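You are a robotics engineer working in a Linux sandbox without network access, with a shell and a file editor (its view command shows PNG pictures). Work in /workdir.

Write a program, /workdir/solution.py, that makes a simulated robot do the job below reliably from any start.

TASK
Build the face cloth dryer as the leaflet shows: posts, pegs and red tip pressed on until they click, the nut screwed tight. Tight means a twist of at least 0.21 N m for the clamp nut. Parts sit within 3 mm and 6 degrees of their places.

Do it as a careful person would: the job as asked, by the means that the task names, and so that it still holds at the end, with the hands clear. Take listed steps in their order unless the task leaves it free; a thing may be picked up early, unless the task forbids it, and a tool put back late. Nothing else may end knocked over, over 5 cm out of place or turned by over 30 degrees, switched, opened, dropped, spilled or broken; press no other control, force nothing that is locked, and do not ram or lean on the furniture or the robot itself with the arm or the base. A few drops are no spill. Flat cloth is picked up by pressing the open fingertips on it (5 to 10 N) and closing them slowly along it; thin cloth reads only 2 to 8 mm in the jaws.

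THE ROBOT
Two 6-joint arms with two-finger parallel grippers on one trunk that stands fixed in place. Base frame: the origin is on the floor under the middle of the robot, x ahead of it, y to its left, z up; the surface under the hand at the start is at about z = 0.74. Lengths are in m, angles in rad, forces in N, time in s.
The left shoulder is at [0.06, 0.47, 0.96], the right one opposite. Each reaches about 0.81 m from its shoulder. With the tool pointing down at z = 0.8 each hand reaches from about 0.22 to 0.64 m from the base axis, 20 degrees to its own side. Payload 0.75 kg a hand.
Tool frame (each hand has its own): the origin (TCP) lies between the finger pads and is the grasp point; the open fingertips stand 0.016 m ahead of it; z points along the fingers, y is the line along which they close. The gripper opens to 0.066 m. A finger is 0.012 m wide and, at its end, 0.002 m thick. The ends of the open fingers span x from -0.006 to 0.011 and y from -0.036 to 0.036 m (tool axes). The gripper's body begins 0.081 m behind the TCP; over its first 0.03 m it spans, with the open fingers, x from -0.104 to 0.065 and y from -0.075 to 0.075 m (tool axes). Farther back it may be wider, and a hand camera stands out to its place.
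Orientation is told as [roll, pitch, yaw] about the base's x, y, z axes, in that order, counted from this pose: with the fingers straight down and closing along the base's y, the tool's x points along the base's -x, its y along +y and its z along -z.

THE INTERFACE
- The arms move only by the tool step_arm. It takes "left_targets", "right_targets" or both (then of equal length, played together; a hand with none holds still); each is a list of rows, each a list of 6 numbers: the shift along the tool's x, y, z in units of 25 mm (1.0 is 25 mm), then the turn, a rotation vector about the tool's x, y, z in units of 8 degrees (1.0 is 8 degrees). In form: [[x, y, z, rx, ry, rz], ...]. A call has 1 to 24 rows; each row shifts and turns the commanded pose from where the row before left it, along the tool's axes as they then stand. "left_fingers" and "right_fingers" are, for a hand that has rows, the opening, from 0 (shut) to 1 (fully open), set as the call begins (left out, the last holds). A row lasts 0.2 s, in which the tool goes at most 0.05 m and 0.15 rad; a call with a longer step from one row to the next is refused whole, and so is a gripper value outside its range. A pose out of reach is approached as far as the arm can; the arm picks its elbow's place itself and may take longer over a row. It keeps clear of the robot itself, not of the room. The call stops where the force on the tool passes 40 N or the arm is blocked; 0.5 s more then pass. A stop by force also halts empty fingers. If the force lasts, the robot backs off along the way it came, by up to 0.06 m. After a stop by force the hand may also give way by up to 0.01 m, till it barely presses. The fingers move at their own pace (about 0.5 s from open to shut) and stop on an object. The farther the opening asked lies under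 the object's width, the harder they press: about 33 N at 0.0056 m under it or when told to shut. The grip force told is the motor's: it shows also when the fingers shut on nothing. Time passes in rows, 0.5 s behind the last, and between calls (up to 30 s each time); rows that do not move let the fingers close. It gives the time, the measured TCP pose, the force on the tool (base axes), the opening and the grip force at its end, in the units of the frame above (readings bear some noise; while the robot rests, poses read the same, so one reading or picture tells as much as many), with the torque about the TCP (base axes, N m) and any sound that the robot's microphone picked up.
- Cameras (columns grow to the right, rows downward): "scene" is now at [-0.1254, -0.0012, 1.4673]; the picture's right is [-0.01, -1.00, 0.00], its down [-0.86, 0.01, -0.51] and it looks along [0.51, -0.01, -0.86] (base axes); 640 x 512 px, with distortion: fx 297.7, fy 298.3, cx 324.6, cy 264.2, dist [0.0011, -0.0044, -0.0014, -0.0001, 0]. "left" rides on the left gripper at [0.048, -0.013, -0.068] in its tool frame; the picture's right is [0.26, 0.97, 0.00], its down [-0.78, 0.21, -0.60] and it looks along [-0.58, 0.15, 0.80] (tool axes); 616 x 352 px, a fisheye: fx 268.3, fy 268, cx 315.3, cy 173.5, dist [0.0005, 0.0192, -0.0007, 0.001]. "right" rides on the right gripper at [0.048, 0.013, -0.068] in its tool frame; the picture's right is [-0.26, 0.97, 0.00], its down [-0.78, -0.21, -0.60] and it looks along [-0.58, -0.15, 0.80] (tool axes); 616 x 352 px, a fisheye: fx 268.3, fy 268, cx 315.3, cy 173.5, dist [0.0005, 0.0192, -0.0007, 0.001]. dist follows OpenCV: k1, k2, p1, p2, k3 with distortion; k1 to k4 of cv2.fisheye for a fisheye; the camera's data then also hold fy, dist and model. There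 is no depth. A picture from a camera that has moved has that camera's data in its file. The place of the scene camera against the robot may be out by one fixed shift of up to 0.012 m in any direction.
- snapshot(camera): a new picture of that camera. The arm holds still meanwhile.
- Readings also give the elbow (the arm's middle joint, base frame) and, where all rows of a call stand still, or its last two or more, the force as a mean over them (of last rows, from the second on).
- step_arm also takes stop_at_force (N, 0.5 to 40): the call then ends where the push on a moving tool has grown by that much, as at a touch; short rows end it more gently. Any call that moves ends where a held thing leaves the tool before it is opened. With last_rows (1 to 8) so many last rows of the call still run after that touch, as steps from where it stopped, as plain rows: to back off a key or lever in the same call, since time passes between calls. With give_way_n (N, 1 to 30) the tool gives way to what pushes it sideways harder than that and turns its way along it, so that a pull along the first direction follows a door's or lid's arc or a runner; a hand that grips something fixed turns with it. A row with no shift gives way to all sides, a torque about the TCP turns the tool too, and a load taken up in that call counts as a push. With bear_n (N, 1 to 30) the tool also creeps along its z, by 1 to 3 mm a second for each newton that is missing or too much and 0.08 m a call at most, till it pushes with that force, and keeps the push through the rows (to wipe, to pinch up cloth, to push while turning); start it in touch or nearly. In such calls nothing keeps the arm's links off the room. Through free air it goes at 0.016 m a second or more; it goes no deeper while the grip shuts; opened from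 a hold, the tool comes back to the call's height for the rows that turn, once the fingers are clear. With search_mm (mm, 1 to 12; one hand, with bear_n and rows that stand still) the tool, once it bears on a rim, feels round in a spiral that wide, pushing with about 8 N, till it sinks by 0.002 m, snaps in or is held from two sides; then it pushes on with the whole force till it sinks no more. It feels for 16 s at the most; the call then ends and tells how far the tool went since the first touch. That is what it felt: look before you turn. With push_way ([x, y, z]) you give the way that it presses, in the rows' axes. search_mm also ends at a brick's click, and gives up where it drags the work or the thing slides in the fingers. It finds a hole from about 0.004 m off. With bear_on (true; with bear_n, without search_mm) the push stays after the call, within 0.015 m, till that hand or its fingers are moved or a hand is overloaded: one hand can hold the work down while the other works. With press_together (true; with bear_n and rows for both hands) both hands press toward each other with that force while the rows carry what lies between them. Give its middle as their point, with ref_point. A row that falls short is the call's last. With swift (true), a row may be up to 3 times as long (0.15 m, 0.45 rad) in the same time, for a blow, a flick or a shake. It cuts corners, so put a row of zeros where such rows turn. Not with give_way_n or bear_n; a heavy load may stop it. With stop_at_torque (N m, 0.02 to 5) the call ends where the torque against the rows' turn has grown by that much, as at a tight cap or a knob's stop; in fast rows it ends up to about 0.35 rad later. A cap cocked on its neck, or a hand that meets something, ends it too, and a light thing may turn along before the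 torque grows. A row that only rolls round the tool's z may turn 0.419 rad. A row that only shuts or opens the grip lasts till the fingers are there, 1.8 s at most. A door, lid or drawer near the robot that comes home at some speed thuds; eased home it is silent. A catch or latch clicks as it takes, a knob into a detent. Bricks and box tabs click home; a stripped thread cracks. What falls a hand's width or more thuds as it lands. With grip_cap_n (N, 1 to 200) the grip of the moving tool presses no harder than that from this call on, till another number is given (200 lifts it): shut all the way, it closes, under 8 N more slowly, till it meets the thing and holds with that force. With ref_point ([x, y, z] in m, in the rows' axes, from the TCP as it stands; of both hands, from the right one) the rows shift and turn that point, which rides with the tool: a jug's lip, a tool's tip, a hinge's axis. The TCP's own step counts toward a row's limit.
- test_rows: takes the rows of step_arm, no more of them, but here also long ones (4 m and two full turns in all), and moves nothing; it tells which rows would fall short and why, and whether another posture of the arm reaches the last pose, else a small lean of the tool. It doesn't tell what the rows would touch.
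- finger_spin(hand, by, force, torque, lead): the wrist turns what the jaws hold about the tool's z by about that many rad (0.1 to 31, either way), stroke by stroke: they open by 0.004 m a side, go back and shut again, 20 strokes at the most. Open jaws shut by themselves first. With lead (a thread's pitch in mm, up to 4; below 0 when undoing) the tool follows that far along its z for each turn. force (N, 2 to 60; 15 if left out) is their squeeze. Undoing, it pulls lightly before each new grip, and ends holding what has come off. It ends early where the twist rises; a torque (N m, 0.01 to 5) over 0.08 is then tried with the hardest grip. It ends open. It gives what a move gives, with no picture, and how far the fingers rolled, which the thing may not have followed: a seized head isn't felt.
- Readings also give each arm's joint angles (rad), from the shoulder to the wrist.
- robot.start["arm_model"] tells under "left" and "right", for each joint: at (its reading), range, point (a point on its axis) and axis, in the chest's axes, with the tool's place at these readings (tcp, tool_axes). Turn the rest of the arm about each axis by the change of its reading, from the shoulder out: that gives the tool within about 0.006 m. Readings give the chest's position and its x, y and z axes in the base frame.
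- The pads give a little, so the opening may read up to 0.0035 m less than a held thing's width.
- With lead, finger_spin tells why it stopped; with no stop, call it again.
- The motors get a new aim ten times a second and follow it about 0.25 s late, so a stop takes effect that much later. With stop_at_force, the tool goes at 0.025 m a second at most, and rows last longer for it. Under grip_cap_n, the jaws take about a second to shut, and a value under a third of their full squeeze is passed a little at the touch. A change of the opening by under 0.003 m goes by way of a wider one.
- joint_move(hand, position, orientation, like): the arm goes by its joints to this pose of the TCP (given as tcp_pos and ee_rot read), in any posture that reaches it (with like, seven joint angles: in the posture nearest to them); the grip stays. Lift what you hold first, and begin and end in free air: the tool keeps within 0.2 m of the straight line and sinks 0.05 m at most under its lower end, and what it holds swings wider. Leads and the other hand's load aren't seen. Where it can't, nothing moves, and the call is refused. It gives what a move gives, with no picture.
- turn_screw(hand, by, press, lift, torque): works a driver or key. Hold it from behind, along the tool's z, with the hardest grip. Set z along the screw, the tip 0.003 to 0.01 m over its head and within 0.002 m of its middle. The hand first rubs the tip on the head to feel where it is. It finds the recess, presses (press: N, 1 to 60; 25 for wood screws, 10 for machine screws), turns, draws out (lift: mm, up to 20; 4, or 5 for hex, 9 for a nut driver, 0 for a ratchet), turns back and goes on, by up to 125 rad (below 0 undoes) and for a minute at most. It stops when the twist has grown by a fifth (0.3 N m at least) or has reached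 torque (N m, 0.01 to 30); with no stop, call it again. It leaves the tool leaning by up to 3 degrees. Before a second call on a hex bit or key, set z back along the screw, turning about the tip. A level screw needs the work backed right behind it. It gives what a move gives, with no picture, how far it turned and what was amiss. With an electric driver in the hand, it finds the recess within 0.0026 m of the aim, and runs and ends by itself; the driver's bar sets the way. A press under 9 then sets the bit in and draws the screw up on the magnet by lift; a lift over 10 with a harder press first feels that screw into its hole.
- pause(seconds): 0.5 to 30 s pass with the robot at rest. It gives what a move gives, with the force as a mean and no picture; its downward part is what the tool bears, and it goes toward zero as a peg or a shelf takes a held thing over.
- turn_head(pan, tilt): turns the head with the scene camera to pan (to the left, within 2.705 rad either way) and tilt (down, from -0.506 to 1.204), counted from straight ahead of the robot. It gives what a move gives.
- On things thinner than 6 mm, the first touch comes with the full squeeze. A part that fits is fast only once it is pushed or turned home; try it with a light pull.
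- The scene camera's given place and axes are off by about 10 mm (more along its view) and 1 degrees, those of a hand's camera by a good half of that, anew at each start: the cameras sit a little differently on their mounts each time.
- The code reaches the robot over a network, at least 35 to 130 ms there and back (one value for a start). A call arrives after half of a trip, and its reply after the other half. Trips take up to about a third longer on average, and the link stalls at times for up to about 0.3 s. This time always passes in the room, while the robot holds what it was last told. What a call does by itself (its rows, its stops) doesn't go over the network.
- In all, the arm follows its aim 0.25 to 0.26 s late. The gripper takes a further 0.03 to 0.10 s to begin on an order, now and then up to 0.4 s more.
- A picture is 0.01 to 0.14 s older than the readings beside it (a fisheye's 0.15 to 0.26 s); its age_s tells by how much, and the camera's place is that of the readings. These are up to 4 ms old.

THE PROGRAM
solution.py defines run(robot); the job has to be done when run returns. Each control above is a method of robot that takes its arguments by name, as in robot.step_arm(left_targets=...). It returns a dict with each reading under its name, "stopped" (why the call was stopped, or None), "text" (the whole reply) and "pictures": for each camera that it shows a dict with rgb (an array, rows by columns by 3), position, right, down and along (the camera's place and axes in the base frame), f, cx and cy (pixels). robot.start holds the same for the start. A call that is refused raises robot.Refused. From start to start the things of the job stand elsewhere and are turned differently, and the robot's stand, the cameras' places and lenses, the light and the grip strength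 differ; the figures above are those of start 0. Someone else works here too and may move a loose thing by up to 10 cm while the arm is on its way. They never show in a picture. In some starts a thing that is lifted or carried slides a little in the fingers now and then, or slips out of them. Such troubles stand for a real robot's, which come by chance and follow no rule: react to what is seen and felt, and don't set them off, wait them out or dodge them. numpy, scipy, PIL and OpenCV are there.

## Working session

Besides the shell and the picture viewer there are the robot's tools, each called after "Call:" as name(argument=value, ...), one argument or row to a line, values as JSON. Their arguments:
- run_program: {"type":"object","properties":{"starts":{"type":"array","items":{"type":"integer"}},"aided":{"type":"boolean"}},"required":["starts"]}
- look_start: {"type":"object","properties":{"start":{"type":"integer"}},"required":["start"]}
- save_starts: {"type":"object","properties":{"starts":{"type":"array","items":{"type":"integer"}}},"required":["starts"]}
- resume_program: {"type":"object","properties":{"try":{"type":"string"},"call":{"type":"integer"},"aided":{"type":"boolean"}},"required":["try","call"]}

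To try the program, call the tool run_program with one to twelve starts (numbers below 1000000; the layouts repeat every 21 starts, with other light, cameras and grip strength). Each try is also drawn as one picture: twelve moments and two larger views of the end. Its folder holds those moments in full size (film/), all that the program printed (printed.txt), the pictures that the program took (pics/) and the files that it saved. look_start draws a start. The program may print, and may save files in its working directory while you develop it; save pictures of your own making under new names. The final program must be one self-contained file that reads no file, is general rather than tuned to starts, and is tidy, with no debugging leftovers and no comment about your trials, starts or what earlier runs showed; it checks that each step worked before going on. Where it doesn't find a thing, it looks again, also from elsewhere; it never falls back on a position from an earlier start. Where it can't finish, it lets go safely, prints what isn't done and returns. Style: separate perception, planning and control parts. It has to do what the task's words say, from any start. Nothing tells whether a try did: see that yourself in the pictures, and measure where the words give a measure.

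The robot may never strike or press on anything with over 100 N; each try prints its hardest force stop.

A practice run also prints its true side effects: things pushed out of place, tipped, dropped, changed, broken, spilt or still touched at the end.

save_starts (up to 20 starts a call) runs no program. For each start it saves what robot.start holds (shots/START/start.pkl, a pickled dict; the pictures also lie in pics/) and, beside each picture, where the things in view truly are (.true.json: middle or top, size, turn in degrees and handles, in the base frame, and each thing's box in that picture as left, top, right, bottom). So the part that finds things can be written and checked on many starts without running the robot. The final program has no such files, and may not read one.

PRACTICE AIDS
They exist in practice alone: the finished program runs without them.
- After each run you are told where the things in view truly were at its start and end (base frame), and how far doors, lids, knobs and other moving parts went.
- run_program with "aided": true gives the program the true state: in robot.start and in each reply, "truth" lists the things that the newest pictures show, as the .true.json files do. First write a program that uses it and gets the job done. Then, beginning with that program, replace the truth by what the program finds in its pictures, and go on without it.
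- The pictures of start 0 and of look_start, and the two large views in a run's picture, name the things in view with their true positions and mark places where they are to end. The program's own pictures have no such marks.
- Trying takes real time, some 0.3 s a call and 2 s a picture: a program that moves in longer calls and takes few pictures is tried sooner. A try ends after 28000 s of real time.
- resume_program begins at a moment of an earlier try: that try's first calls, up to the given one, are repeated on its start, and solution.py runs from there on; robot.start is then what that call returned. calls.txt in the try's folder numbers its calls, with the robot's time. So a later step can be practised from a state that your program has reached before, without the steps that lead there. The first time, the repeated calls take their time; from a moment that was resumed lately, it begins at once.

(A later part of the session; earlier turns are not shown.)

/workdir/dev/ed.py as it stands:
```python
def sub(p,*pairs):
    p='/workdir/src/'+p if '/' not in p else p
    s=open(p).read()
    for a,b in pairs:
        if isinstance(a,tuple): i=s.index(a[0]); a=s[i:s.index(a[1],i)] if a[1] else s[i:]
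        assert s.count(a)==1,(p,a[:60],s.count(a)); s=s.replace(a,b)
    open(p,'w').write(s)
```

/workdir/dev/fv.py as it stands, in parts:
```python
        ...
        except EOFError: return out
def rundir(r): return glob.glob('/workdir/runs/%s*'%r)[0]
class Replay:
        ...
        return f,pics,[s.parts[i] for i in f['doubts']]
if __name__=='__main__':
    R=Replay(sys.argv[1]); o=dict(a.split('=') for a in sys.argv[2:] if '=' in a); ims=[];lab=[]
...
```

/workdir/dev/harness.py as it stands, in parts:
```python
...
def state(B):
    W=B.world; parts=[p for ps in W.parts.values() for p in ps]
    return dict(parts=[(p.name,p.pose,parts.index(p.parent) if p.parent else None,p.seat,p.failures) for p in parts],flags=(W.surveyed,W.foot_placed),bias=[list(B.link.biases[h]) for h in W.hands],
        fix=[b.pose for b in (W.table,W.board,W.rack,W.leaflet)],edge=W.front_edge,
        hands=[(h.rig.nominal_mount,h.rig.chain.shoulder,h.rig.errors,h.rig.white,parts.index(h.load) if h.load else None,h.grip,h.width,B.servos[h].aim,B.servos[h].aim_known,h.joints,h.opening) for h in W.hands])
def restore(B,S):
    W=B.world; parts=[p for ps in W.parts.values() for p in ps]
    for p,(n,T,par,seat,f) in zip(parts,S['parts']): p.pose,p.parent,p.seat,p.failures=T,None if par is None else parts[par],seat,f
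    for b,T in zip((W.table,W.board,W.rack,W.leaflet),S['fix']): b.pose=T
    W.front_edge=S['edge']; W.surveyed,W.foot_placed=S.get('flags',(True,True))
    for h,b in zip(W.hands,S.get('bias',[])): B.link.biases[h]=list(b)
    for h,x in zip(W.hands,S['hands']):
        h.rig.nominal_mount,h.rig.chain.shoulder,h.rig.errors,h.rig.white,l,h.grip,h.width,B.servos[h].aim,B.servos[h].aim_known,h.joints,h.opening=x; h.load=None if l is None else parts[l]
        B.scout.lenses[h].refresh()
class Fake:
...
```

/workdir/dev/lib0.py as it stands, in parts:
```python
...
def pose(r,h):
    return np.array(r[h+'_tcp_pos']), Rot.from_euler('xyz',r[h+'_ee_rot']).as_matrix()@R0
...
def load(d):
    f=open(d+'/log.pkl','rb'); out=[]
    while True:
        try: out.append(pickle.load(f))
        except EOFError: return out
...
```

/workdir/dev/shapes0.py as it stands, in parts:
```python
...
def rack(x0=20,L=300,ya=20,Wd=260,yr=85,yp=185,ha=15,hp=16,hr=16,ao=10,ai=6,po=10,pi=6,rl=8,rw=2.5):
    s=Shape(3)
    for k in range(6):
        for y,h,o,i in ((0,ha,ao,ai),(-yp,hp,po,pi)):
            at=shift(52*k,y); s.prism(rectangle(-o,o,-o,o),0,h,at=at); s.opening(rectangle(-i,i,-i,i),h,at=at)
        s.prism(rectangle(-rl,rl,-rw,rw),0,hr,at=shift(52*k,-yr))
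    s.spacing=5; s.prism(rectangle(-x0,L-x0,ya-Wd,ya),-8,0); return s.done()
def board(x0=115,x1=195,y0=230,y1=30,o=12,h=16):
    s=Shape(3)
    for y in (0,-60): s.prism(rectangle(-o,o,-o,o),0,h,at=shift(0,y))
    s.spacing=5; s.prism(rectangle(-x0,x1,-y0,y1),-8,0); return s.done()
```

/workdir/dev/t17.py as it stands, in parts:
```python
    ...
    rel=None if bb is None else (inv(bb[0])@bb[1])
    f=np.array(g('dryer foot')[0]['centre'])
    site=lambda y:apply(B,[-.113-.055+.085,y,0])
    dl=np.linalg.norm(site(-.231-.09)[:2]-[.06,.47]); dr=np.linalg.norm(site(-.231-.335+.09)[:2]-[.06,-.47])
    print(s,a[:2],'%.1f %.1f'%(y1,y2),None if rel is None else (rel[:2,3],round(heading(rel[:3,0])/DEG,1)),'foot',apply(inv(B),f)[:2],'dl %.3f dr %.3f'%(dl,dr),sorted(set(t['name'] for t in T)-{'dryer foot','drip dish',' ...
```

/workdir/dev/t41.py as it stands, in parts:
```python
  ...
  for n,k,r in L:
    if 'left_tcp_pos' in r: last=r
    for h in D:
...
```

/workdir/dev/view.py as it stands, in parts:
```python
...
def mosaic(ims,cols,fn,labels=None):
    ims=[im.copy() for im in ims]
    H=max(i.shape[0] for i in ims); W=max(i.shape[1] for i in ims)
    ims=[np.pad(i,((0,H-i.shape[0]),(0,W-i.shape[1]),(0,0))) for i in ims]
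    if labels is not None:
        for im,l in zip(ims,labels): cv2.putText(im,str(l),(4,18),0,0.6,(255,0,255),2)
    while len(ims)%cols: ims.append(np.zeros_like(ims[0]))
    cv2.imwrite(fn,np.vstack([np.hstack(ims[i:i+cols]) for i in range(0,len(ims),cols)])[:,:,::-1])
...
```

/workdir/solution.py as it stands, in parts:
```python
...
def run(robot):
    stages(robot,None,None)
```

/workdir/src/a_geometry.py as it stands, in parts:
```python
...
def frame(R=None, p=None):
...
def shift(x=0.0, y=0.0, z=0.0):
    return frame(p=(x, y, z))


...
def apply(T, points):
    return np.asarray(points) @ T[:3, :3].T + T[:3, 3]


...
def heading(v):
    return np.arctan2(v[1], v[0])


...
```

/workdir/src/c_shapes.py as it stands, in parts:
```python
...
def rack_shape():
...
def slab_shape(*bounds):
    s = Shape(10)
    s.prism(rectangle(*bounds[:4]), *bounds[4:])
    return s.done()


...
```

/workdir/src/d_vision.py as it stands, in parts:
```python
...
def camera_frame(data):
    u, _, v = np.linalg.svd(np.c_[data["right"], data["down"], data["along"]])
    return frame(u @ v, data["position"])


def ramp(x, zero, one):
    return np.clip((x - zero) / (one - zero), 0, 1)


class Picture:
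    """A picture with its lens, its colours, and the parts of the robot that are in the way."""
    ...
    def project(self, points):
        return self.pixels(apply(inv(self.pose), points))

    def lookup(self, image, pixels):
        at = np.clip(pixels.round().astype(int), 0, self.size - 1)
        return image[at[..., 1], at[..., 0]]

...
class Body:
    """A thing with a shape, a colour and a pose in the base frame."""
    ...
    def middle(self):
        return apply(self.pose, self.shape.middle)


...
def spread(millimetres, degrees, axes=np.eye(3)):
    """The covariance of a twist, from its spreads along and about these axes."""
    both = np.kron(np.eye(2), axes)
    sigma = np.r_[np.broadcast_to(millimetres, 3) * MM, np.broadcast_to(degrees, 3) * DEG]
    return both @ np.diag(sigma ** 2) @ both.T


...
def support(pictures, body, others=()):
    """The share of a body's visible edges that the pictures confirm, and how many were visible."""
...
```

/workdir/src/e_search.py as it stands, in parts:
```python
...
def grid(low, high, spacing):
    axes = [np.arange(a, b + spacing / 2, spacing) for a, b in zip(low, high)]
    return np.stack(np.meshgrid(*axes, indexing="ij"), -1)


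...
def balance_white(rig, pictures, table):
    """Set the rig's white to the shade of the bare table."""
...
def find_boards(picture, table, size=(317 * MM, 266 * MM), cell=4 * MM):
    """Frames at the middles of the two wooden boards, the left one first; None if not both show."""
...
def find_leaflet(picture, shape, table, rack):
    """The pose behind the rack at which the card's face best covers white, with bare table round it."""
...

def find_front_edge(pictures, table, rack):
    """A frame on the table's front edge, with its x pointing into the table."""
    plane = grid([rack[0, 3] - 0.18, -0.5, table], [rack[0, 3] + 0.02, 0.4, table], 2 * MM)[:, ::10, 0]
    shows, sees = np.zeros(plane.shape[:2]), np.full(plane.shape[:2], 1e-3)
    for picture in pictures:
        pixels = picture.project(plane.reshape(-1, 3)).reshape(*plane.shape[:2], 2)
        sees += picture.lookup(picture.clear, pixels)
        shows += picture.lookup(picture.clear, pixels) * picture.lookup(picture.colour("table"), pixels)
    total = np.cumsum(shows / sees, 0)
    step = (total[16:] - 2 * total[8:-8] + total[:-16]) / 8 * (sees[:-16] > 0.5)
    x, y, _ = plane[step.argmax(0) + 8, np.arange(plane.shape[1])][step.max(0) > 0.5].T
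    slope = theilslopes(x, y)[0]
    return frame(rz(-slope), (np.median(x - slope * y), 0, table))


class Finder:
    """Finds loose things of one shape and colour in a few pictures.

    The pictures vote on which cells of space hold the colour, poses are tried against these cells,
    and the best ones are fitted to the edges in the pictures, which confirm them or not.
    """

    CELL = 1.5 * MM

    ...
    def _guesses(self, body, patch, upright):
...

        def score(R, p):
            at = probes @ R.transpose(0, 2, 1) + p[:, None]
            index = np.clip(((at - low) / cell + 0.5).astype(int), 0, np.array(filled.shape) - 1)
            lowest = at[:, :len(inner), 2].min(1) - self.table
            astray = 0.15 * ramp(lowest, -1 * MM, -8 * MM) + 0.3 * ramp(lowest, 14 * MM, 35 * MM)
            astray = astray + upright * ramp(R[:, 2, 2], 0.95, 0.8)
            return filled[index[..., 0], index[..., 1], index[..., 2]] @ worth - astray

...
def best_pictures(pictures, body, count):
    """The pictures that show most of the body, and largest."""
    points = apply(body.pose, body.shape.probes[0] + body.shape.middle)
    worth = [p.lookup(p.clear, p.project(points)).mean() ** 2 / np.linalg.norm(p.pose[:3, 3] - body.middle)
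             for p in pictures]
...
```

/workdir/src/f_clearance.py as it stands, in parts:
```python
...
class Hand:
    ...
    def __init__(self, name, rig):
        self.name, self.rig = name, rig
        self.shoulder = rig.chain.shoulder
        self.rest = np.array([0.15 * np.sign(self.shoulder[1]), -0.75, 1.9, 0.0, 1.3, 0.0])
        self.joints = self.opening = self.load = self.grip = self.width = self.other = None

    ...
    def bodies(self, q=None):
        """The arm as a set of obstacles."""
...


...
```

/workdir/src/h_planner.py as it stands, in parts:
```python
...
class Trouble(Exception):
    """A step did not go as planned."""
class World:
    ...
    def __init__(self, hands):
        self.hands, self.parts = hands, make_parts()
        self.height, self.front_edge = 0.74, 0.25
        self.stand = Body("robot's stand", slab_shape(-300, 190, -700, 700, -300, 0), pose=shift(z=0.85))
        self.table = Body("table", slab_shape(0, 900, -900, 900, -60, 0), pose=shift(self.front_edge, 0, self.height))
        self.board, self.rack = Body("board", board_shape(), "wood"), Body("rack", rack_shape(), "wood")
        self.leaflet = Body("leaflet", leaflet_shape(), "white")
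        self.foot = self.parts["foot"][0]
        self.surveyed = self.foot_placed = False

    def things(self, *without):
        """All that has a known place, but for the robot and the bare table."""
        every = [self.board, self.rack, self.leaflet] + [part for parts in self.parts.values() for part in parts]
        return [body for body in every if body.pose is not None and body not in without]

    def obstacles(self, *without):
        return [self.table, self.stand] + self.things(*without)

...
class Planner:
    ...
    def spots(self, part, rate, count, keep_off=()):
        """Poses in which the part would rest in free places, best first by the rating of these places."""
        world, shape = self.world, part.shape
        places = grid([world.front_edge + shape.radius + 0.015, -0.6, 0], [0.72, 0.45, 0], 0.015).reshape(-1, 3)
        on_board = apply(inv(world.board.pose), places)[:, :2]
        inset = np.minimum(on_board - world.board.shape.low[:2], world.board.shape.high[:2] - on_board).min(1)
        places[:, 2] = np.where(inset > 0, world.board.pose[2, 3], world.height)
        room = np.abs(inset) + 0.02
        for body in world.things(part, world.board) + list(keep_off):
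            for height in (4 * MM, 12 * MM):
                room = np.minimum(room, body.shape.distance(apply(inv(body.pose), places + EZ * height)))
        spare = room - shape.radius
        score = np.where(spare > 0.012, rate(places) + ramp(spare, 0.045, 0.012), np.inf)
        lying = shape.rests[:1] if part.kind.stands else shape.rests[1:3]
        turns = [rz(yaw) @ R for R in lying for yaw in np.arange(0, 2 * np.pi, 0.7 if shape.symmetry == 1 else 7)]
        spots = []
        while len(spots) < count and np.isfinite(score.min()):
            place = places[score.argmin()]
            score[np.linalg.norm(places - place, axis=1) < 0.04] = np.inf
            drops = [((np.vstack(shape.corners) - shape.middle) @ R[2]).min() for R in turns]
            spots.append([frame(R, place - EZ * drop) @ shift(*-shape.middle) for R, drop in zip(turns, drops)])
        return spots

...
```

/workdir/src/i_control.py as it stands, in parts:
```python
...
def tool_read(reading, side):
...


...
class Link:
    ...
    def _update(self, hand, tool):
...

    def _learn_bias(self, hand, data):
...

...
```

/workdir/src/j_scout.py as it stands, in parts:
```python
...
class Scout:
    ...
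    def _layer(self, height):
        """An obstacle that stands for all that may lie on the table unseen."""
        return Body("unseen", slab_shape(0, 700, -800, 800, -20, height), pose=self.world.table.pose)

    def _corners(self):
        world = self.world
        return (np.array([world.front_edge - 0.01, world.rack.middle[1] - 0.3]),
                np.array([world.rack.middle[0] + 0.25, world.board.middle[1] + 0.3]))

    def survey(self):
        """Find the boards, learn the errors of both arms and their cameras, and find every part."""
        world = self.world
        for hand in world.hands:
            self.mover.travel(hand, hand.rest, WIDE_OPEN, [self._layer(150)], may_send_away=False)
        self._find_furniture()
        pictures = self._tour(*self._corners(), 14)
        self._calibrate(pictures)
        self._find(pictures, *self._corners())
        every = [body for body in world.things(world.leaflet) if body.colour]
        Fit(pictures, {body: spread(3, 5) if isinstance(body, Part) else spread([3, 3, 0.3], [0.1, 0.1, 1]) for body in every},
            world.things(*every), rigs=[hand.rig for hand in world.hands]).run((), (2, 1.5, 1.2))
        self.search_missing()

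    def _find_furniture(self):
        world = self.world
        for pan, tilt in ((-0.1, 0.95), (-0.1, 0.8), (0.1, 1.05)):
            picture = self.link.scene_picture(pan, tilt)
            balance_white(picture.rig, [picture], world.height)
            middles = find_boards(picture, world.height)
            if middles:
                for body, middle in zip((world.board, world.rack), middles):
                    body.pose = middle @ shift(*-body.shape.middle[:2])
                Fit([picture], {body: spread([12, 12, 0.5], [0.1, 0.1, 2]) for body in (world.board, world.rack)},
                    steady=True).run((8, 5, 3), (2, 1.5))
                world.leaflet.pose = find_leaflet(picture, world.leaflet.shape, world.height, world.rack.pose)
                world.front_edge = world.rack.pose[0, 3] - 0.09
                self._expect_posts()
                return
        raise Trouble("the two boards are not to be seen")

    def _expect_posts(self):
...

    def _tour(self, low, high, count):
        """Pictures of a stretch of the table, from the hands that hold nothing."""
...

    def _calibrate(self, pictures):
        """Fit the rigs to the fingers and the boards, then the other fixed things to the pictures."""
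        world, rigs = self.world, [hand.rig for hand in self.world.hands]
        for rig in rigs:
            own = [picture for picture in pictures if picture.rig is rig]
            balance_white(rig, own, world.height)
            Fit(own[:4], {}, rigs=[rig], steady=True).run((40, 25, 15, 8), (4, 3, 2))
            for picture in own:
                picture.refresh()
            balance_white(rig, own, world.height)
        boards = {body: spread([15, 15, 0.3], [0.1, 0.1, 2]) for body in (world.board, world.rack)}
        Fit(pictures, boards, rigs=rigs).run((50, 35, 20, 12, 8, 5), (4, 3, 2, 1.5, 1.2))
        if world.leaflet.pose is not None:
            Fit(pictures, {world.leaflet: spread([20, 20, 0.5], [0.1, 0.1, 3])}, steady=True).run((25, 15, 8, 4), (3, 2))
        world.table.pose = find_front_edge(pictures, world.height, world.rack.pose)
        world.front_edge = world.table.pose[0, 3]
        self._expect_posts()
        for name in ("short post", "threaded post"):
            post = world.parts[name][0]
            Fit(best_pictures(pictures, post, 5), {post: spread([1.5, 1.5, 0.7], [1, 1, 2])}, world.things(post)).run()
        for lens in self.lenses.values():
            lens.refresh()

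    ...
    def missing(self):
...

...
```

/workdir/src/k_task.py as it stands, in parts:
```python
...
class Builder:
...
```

View /workdir/v/a.png

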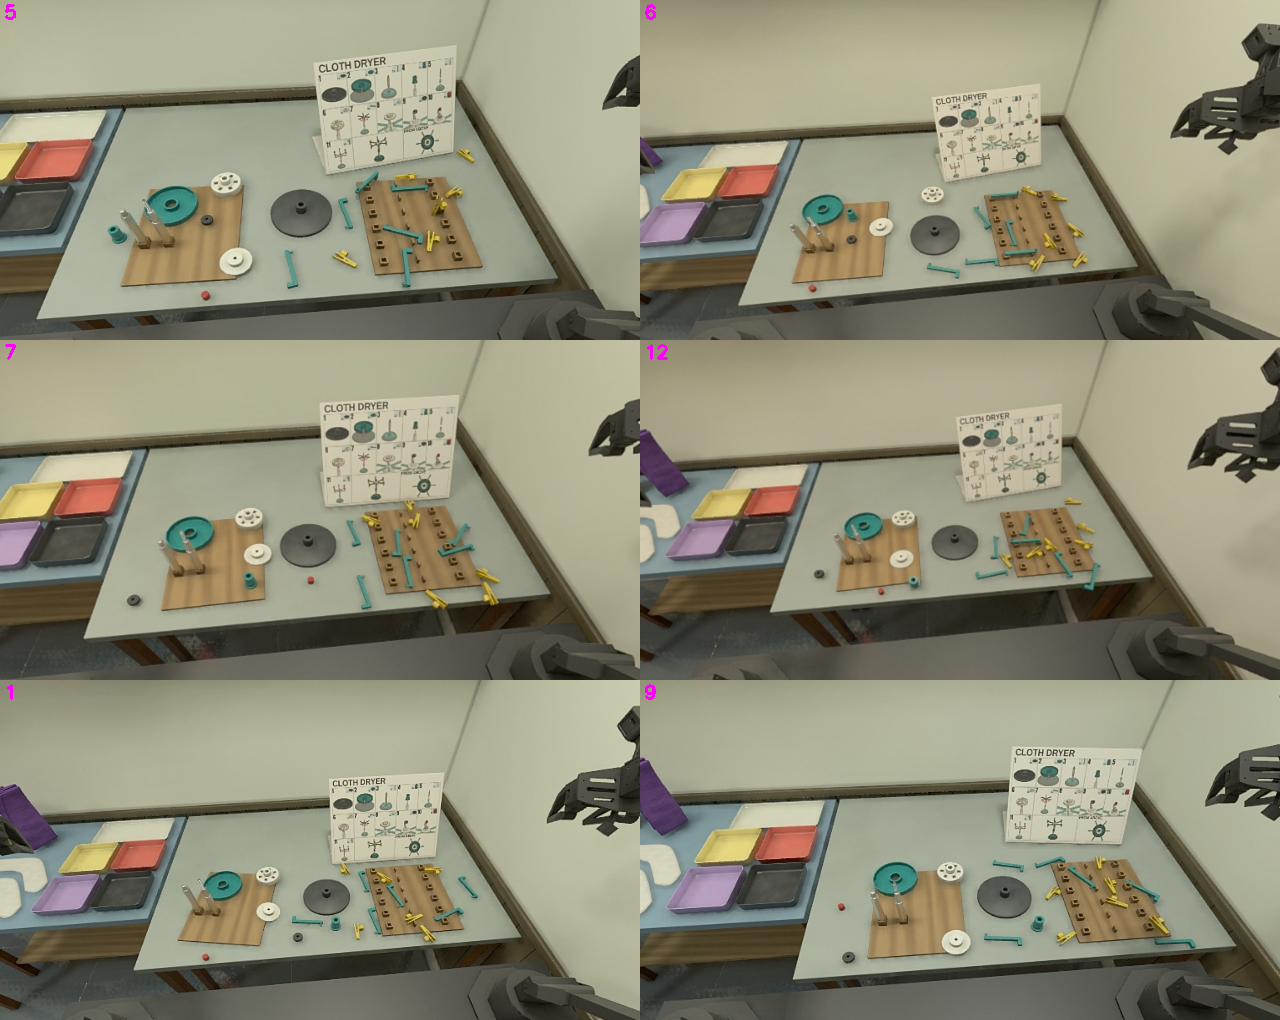

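```bash
cd /workdir/dev; cat > t45.py <<'E'
from fv import *
ims=[];lab=[]
for s in range(20):
    st=pickle.load(open(f'/workdir/shots/{s}/start.pkl','rb')); d=st['pictures']['scene']; p=Picture(d,Rig(camera_frame(d))); balance_white(p.rig,[p],.74)
    m=find_boards(p,.74)
    if not m: print(s,'none'); continue
    b=Body('rack',rack_shape(),'wood',m[1]@shift(*-rack_shape().middle[:2])); Fit([p],{b:spread([12,12,.5],[.1,.1,2])},steady=True).run((8,5,3),(2,1.5))
    T=frame(rz(heading(b.pose[:3,0])),[*b.pose[:2,3],.74]); pl=grid([-.15,-.6,0],[.55,-.15,0],.002)[::-1,::-1,0]; px=p.project(apply(T,pl.reshape(-1,3))).reshape(*pl.shape[:2],2).astype(np.float32)
    im=cv2.remap(p.rgb,px[...,0],px[...,1],1); im[::10,int((.455-.15)/.002)]=(255,0,255); im[int((.55+.077)/.002),::10]=(255,0,255); ims.append(im); lab.append('%d %.2f %.2f %.0f'%(s,*b.pose[:2,3],heading(b.pose[:3,0])/DEG))
mosaic(ims,7,'/workdir/v/a.png',lab)
E
python t45.py
```

```text
(no output)
```

View /workdir/v/a.png

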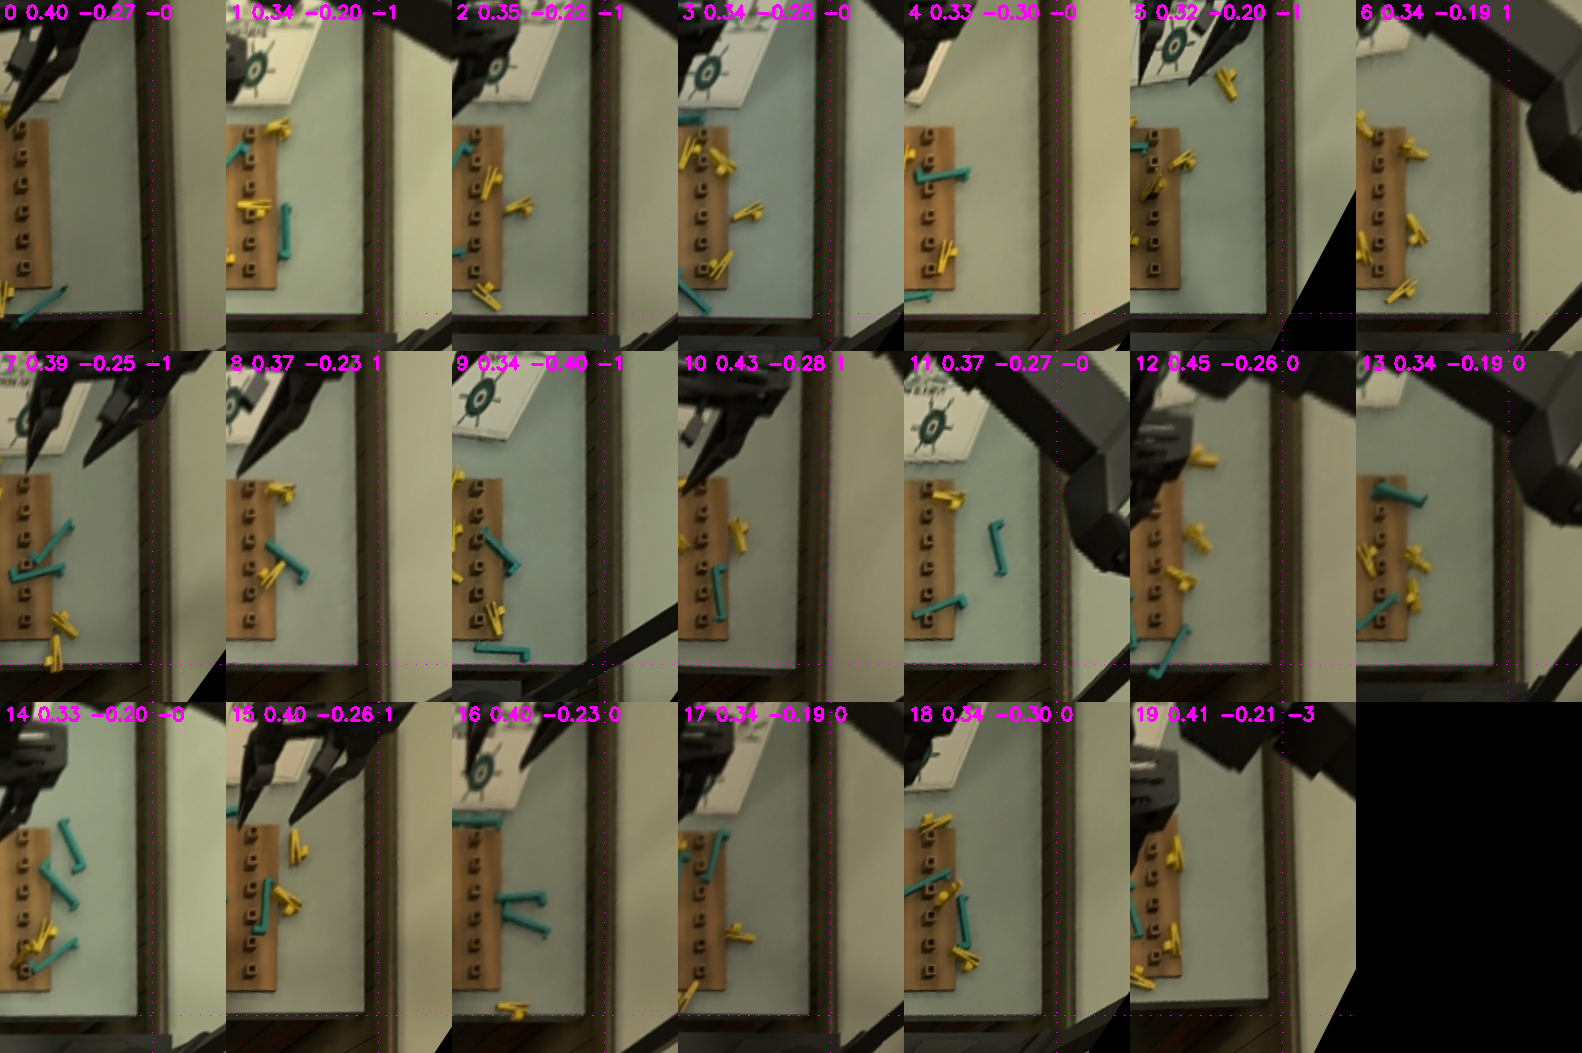

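```bash
cd /workdir/dev; python - <<'E'
from ed import sub
sub('e_search.py',(('def find_front_edge','class Finder'),'''def find_table_edge(pictures, guess, span):
    """A frame on the table's edge, with its x pointing into the table, from one that is roughly so."""
    plane = grid([-0.1, span[0], 0], [0.1, span[1], 0], 2 * MM)[:, ::10, 0]
    shows, sees = np.zeros(plane.shape[:2]), np.full(plane.shape[:2], 1e-3)
    for picture in pictures:
        pixels = picture.project(apply(guess, plane.reshape(-1, 3))).reshape(*plane.shape[:2], 2)
        shade = picture.lookup(picture.luma_chroma[..., 0], pixels) / picture.rig.white.mean()
        sees += picture.lookup(picture.clear, pixels)
        shows += picture.lookup(picture.clear, pixels) * ramp(shade, 0.4, 0.7)
    total = np.cumsum(shows / sees, 0)
    step = (total[16:] - 2 * total[8:-8] + total[:-16]) / 8 * (sees[:-16] > 0.5)
    x, y, _ = plane[step.argmax(0) + 8, np.arange(plane.shape[1])][step.max(0) > 0.4].T
    if len(x) < 6:
        return None
    slope = theilslopes(x, y)[0]
    return guess @ frame(rz(-slope), (np.median(x - slope * y), 0, 0))


'''),
('''        def score(R, p):
''','''        def score(R, p):
            if len(p) > 2000:
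                return np.concatenate([score(R[i:i + 2000], p[i:i + 2000]) for i in range(0, len(p), 2000)])
'''))
sub('j_scout.py',
('''            if middles:
                for body, middle in zip((world.board, world.rack), middles):
                    body.pose = middle @ shift(*-body.shape.middle[:2])
                Fit([picture], {body: spread([12, 12, 0.5], [0.1, 0.1, 2]) for body in (world.board, world.rack)},
                    steady=True).run((8, 5, 3), (2, 1.5))
                world.leaflet.pose = find_leaflet(picture, world.leaflet.shape, world.height, world.rack.pose)
                world.front_edge = world.rack.pose[0, 3] - 0.09
                self._expect_posts()
                return
        raise Trouble("the two boards are not to be seen")
''','''            if not middles:
                continue
            for body, middle in zip((world.board, world.rack), middles):
                body.pose = middle @ shift(*-body.shape.middle[:2])
            Fit([picture], {body: spread([12, 12, 0.5], [0.1, 0.1, 2]) for body in (world.board, world.rack)},
                steady=True).run((8, 5, 3), (2, 1.5))
            world.leaflet.pose = find_leaflet(picture, world.leaflet.shape, world.height, world.rack.pose)
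            corner = self._table_corner([picture])
            if corner is not None and world.leaflet.pose is not None:
                world.set_table(corner @ shift(y=15 * MM))
                self._expect_posts()
                return picture
        raise Trouble("the table and its two boards are not to be seen")

    def _table_corner(self, pictures):
        """The frame at the table's near right corner, or None."""
        x, y, z = *self.world.rack.pose[:2, 3], self.world.height
        front = find_table_edge(pictures, shift(x - 0.08, y, z), (-0.3, 0.6))
        side = find_table_edge(pictures, frame(rz(np.pi / 2), (x, y - 0.42, z)), (-0.4, 0.04))
        return None if front is None or side is None else front @ shift(y=apply(inv(front), side[:3, 3])[1])
'''),
('''        self._find_furniture()
        pictures = self._tour(*self._corners(), 14)
        self._calibrate(pictures)
''','''        overview = self._find_furniture()
        pictures = self._tour(*self._corners(), 16)
        self._calibrate(pictures, overview)
'''),
('''    def _calibrate(self, pictures):
''','''    def _calibrate(self, pictures, overview):
'''),
('''        world.table.pose = find_front_edge(pictures, world.height, world.rack.pose)
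        world.front_edge = world.table.pose[0, 3]
''','''        Fit([overview], {body: spread(0.1, 0.01) for body in boards}, rigs=[overview.rig], steady=True).run((12, 8, 5, 3), (2, 1.5))
        corner = self._table_corner(pictures + [overview])
        if corner is not None:
            world.set_table(corner)
'''),
('''        if world.leaflet.pose is not None:
            Fit(pictures, {world.leaflet''','''        Fit(pictures, {world.leaflet'''),
('slab_shape(0, 700, -800, 800, -20, height)','slab_shape(0, 700, 0, 1500, -20, height)'),
('''        return (np.array([world.front_edge - 0.01, world.rack.middle[1] - 0.3]),
                np.array([world.rack.middle[0] + 0.25, world.board.middle[1] + 0.3]))''','''        return (np.array([world.front_edge - 0.01, world.table.pose[1, 3] + 0.02]),
                np.array([world.rack.middle[0] + 0.27, world.board.middle[1] + 0.3]))'''))
sub('h_planner.py',
('''        self.height, self.front_edge = 0.74, 0.25
''','''        self.height = 0.74
'''),
('''        self.table = Body("table", slab_shape(0, 900, -900, 900, -60, 0), pose=shift(self.front_edge, 0, self.height))
''','''        self.table = Body("table", slab_shape(0, 900, 0, 1800, -60, 0))
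        self.wall = Body("wall", slab_shape(-700, 900, -200, -30, -100, 900))
        self.neighbour = Body("next table", slab_shape(0, 900, 1270, 1800, 0, 110))
        self.set_table(shift(0.25, -0.59, self.height))
'''),
('''    def things(self''','''    def set_table(self, corner):
        """Place the table by its near right corner, with the wall on its right and the next table on its left."""
        self.table.pose = self.wall.pose = self.neighbour.pose = corner
        self.front_edge = corner[0, 3] + corner[0, 1] * (-0.1 - corner[1, 3])

    def things(self'''),
("[self.table, self.stand] + self.things","[self.table, self.stand, self.wall, self.neighbour] + self.things"),
("shape.radius + 0.015, -0.6, 0]","shape.radius + 0.015, world.table.pose[1, 3] + 0.12, 0]"))
sub('f_clearance.py',("0.15 * np.sign(self.shoulder[1]), -0.75","0.0, -0.75"))
sub('/workdir/dev/harness.py',("    W.front_edge=S['edge'];","    W.set_table(W.table.pose);"))
E
cat > sr.py <<'E'
"""offline replay of a logged survey: sr.py RUN... ; saves /workdir/v/world_N.pkl"""
from fv import *
import resource, json
def replay(d,tours=1,pics_only=False):
    L=load(d); B=Builder(Fake(L[0][2])); W=B.world; S=B.scout; H={h.name:h for h in W.hands}; pics=[]; scene=None
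    for n,k,r in L[1:]:
        if 'left_tcp_pos' in r:
            B.link.reading=r
            for h in W.hands: B.link._update(h,shift(*-np.median(B.link.biases[h],0))@tool_read(r,h.name))
        elif k['camera']=='scene': scene=r['pictures']['scene']
        else:
            h=H[k['camera']]; data=r['pictures'][h.name]; B.link._learn_bias(h,data); pics.append(Picture(data,h.rig,h.joints,h.opening,h.other.bodies()))
            if len(pics)>=26: break
    n=next((i for i in range(1,len(pics)) if pics[i].rig is H['left'].rig and pics[i-1].rig is not pics[i].rig),len(pics)); n=min(n,int(os.environ.get('NP',14)))
    B.mover.travel=lambda *a,**k:None; B.link.scene_picture=lambda *a:Picture(scene,Rig(camera_frame(scene)))
    S._tour=lambda *a:pics[:n]; S.search_missing=lambda:None
    for h in W.hands: h.joints=h.rest
    S.survey(); return B,pics[:n],pics[n:]
def truth(s):
    out={}
    for f in glob.glob(f'/workdir/shots/{s%21}/pics/*.true.json'):
        j=json.load(open(f)); j=j if isinstance(j,list) else j.get('things',j)
        for t in j: out[tuple(t['middle'])]=t['name']
    return out
NAMES={'dryer foot':'foot','drip dish':'dish','arm hub':'hub','dryer arm':'arm','hub cover':'cover','post coupler':'coupler','hanging peg':'peg','clamp nut':'nut'}
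if __name__=='__main__':
  for run in sys.argv[1:]:
    d=rundir(run+'/'[:0]) if not os.path.isdir('/workdir/runs/'+run) else '/workdir/runs/'+run; s=int(d.split('start')[-1]); t=time.time(); B,pics,more=replay(d); W=B.world
    bad=[]; errs=[]
    for m,n in truth(s).items():
        ps=[p for p in W.parts.get(NAMES.get(n,n),[]) if p.pose is not None]; e=min([p.middle-m for p in ps]+[np.ones(3)],key=np.linalg.norm)
        (bad if np.linalg.norm(e)>.012 else errs).append((n,m) if np.linalg.norm(e)>.012 else e)
    low=[(p.name,round(float(x),2)) for ps in W.parts.values() for p in ps if p.pose is not None for x in [support(best_pictures(pics,p,4),p,W.things(p))[0]] if x<.6]
    print(s,len(pics),'%.0fs %dMB'%(time.time()-t,resource.getrusage(0).ru_maxrss/1024),'corner-rack',(W.table.pose-W.rack.pose)[:2,3],'%.1f'%(heading(W.table.pose[:3,0])/DEG),'missing',[p.name for p in B.scout.missing()],'bad',bad,'err',np.mean(errs,0)/MM//1,'low',low,flush=True)
    W.surveyed=True; pickle.dump(dict(state(B),start=B.link.robot.start,n=0),open(f'/workdir/v/ck_w{s}.pkl','wb'))
E
head -c 400 /workdir/shots/1/pics/*scene.true.json; echo; (python sr.py 020_start{1,2,3,4,5,6} > /tmp/a.txt 2>&1 &  python sr.py 020_start{7,8,9,10,11,12} > /tmp/b.txt 2>&1; wait); cat /tmp/a.txt /tmp/b.txt
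```

```text
{"time_s": 0.0, "things": [{"name": "dryer foot", "centre": [0.544, 0.009, 0.758], "size": [0.17, 0.17, 0.036], "yaw": 3.0, "tilt": 0, "foot_top_z": [0.74, 0.776], "box": [290, 214, 340, 254]}, {"name": "drip dish", "centre": [0.59, 0.368, 0.757], "size": [0.14, 0.14, 0.018], "yaw": 177.0, "tilt": 0, "foot_top_z": [0.748, 0.766], "box": [187, 205, 230, 238]}, {"name": "arm hub", "centre": [0.351, 
Traceback (most recent call last):
  File "/workdir/dev/sr.py", line 30, in <module>
    for m,n in truth(s).items():
               ~~~~~^^^
  File "/workdir/dev/sr.py", line 23, in truth
    for t in j: out[tuple(t['middle'])]=t['name']
                          ~^^^^^^^^^^
KeyError: 'middle'
Traceback (most recent call last):
  File "/workdir/dev/sr.py", line 30, in <module>
    for m,n in truth(s).items():
               ~~~~~^^^
  File "/workdir/dev/sr.py", line 23, in truth
    for t in j: out[tuple(t['middle'])]=t['name']
                          ~^^^^^^^^^^
KeyError: 'middle'
```

```bash
cd /workdir; ls; wc -l src/*.py dev/*.py; cat dev/sr.py
```

```text
dev
pics
runs
shots
solution.py
src
start0
v
   336 src/a_geometry.py
    72 src/b_kinematics.py
   178 src/c_shapes.py
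   440 src/d_vision.py
   270 src/e_search.py
   182 src/f_clearance.py
   123 src/g_parts.py
   326 src/h_planner.py
   270 src/i_control.py
   162 src/j_scout.py
   454 src/k_task.py
    54 dev/arm0.py
    72 dev/core.py
     7 dev/ed.py
   102 dev/fit0.py
    40 dev/fv.py
    69 dev/harness.py
    26 dev/kin0.py
    35 dev/lib0.py
    18 dev/rd.py
    57 dev/shapes0.py
    35 dev/sr.py
     8 dev/sv.py
    19 dev/t1.py
    19 dev/t10.py
    15 dev/t11.py
    18 dev/t12.py
    31 dev/t13.py
    18 dev/t14.py
    22 dev/t15.py
    11 dev/t16.py
    20 dev/t17.py
    25 dev/t18.py
    11 dev/t19.py
    12 dev/t2.py
     9 dev/t20.py
    12 dev/t21.py
    11 dev/t22.py
    26 dev/t23.py
    30 dev/t3.py
    17 dev/t30.py
    18 dev/t4.py
     2 dev/t40.py
    13 dev/t41.py
     5 dev/t42.py
    10 dev/t43.py
     7 dev/t44.py
    10 dev/t45.py
    24 dev/t5.py
    28 dev/t6.py
    17 dev/t7.py
    34 dev/t8.py
    16 dev/t9.py
    21 dev/view.py
  3867 total
"""offline replay of a logged survey: sr.py RUN... ; saves /workdir/v/world_N.pkl"""
from fv import *
import resource, json
def replay(d,tours=1,pics_only=False):
    L=load(d); B=Builder(Fake(L[0][2])); W=B.world; S=B.scout; H={h.name:h for h in W.hands}; pics=[]; scene=None
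    for n,k,r in L[1:]:
        if 'left_tcp_pos' in r:
            B.link.reading=r
            for h in W.hands: B.link._update(h,shift(*-np.median(B.link.biases[h],0))@tool_read(r,h.name))
        elif k['camera']=='scene': scene=r['pictures']['scene']
        else:
            h=H[k['camera']]; data=r['pictures'][h.name]; B.link._learn_bias(h,data); pics.append(Picture(data,h.rig,h.joints,h.opening,h.other.bodies()))
            if len(pics)>=26: break
    n=next((i for i in range(1,len(pics)) if pics[i].rig is H['left'].rig and pics[i-1].rig is not pics[i].rig),len(pics)); n=min(n,int(os.environ.get('NP',14)))
    B.mover.travel=lambda *a,**k:None; B.link.scene_picture=lambda *a:Picture(scene,Rig(camera_frame(scene)))
    S._tour=lambda *a:pics[:n]; S.search_missing=lambda:None
    for h in W.hands: h.joints=h.rest
    S.survey(); return B,pics[:n],pics[n:]
def truth(s):
    out={}
    for f in glob.glob(f'/workdir/shots/{s%21}/pics/*.true.json'):
        j=json.load(open(f)); j=j if isinstance(j,list) else j.get('things',j)
        for t in j: out[tuple(t['middle'])]=t['name']
    return out
NAMES={'dryer foot':'foot','drip dish':'dish','arm hub':'hub','dryer arm':'arm','hub cover':'cover','post coupler':'coupler','hanging peg':'peg','clamp nut':'nut'}
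if __name__=='__main__':
  for run in sys.argv[1:]:
    d=rundir(run+'/'[:0]) if not os.path.isdir('/workdir/runs/'+run) else '/workdir/runs/'+run; s=int(d.split('start')[-1]); t=time.time(); B,pics,more=replay(d); W=B.world
    bad=[]; errs=[]
    for m,n in truth(s).items():
        ps=[p for p in W.parts.get(NAMES.get(n,n),[]) if p.pose is not None]; e=min([p.middle-m for p in ps]+[np.ones(3)],key=np.linalg.norm)
        (bad if np.linalg.norm(e)>.012 else errs).append((n,m) if np.linalg.norm(e)>.012 else e)
    low=[(p.name,round(float(x),2)) for ps in W.parts.values() for p in ps if p.pose is not None for x in [support(best_pictures(pics,p,4),p,W.things(p))[0]] if x<.6]
    print(s,len(pics),'%.0fs %dMB'%(time.time()-t,resource.getrusage(0).ru_maxrss/1024),'corner-rack',(W.table.pose-W.rack.pose)[:2,3],'%.1f'%(heading(W.table.pose[:3,0])/DEG),'missing',[p.name for p in B.scout.missing()],'bad',bad,'err',np.mean(errs,0)/MM//1,'low',low,flush=True)
    W.surveyed=True; pickle.dump(dict(state(B),start=B.link.robot.start,n=0),open(f'/workdir/v/ck_w{s}.pkl','wb'))
```

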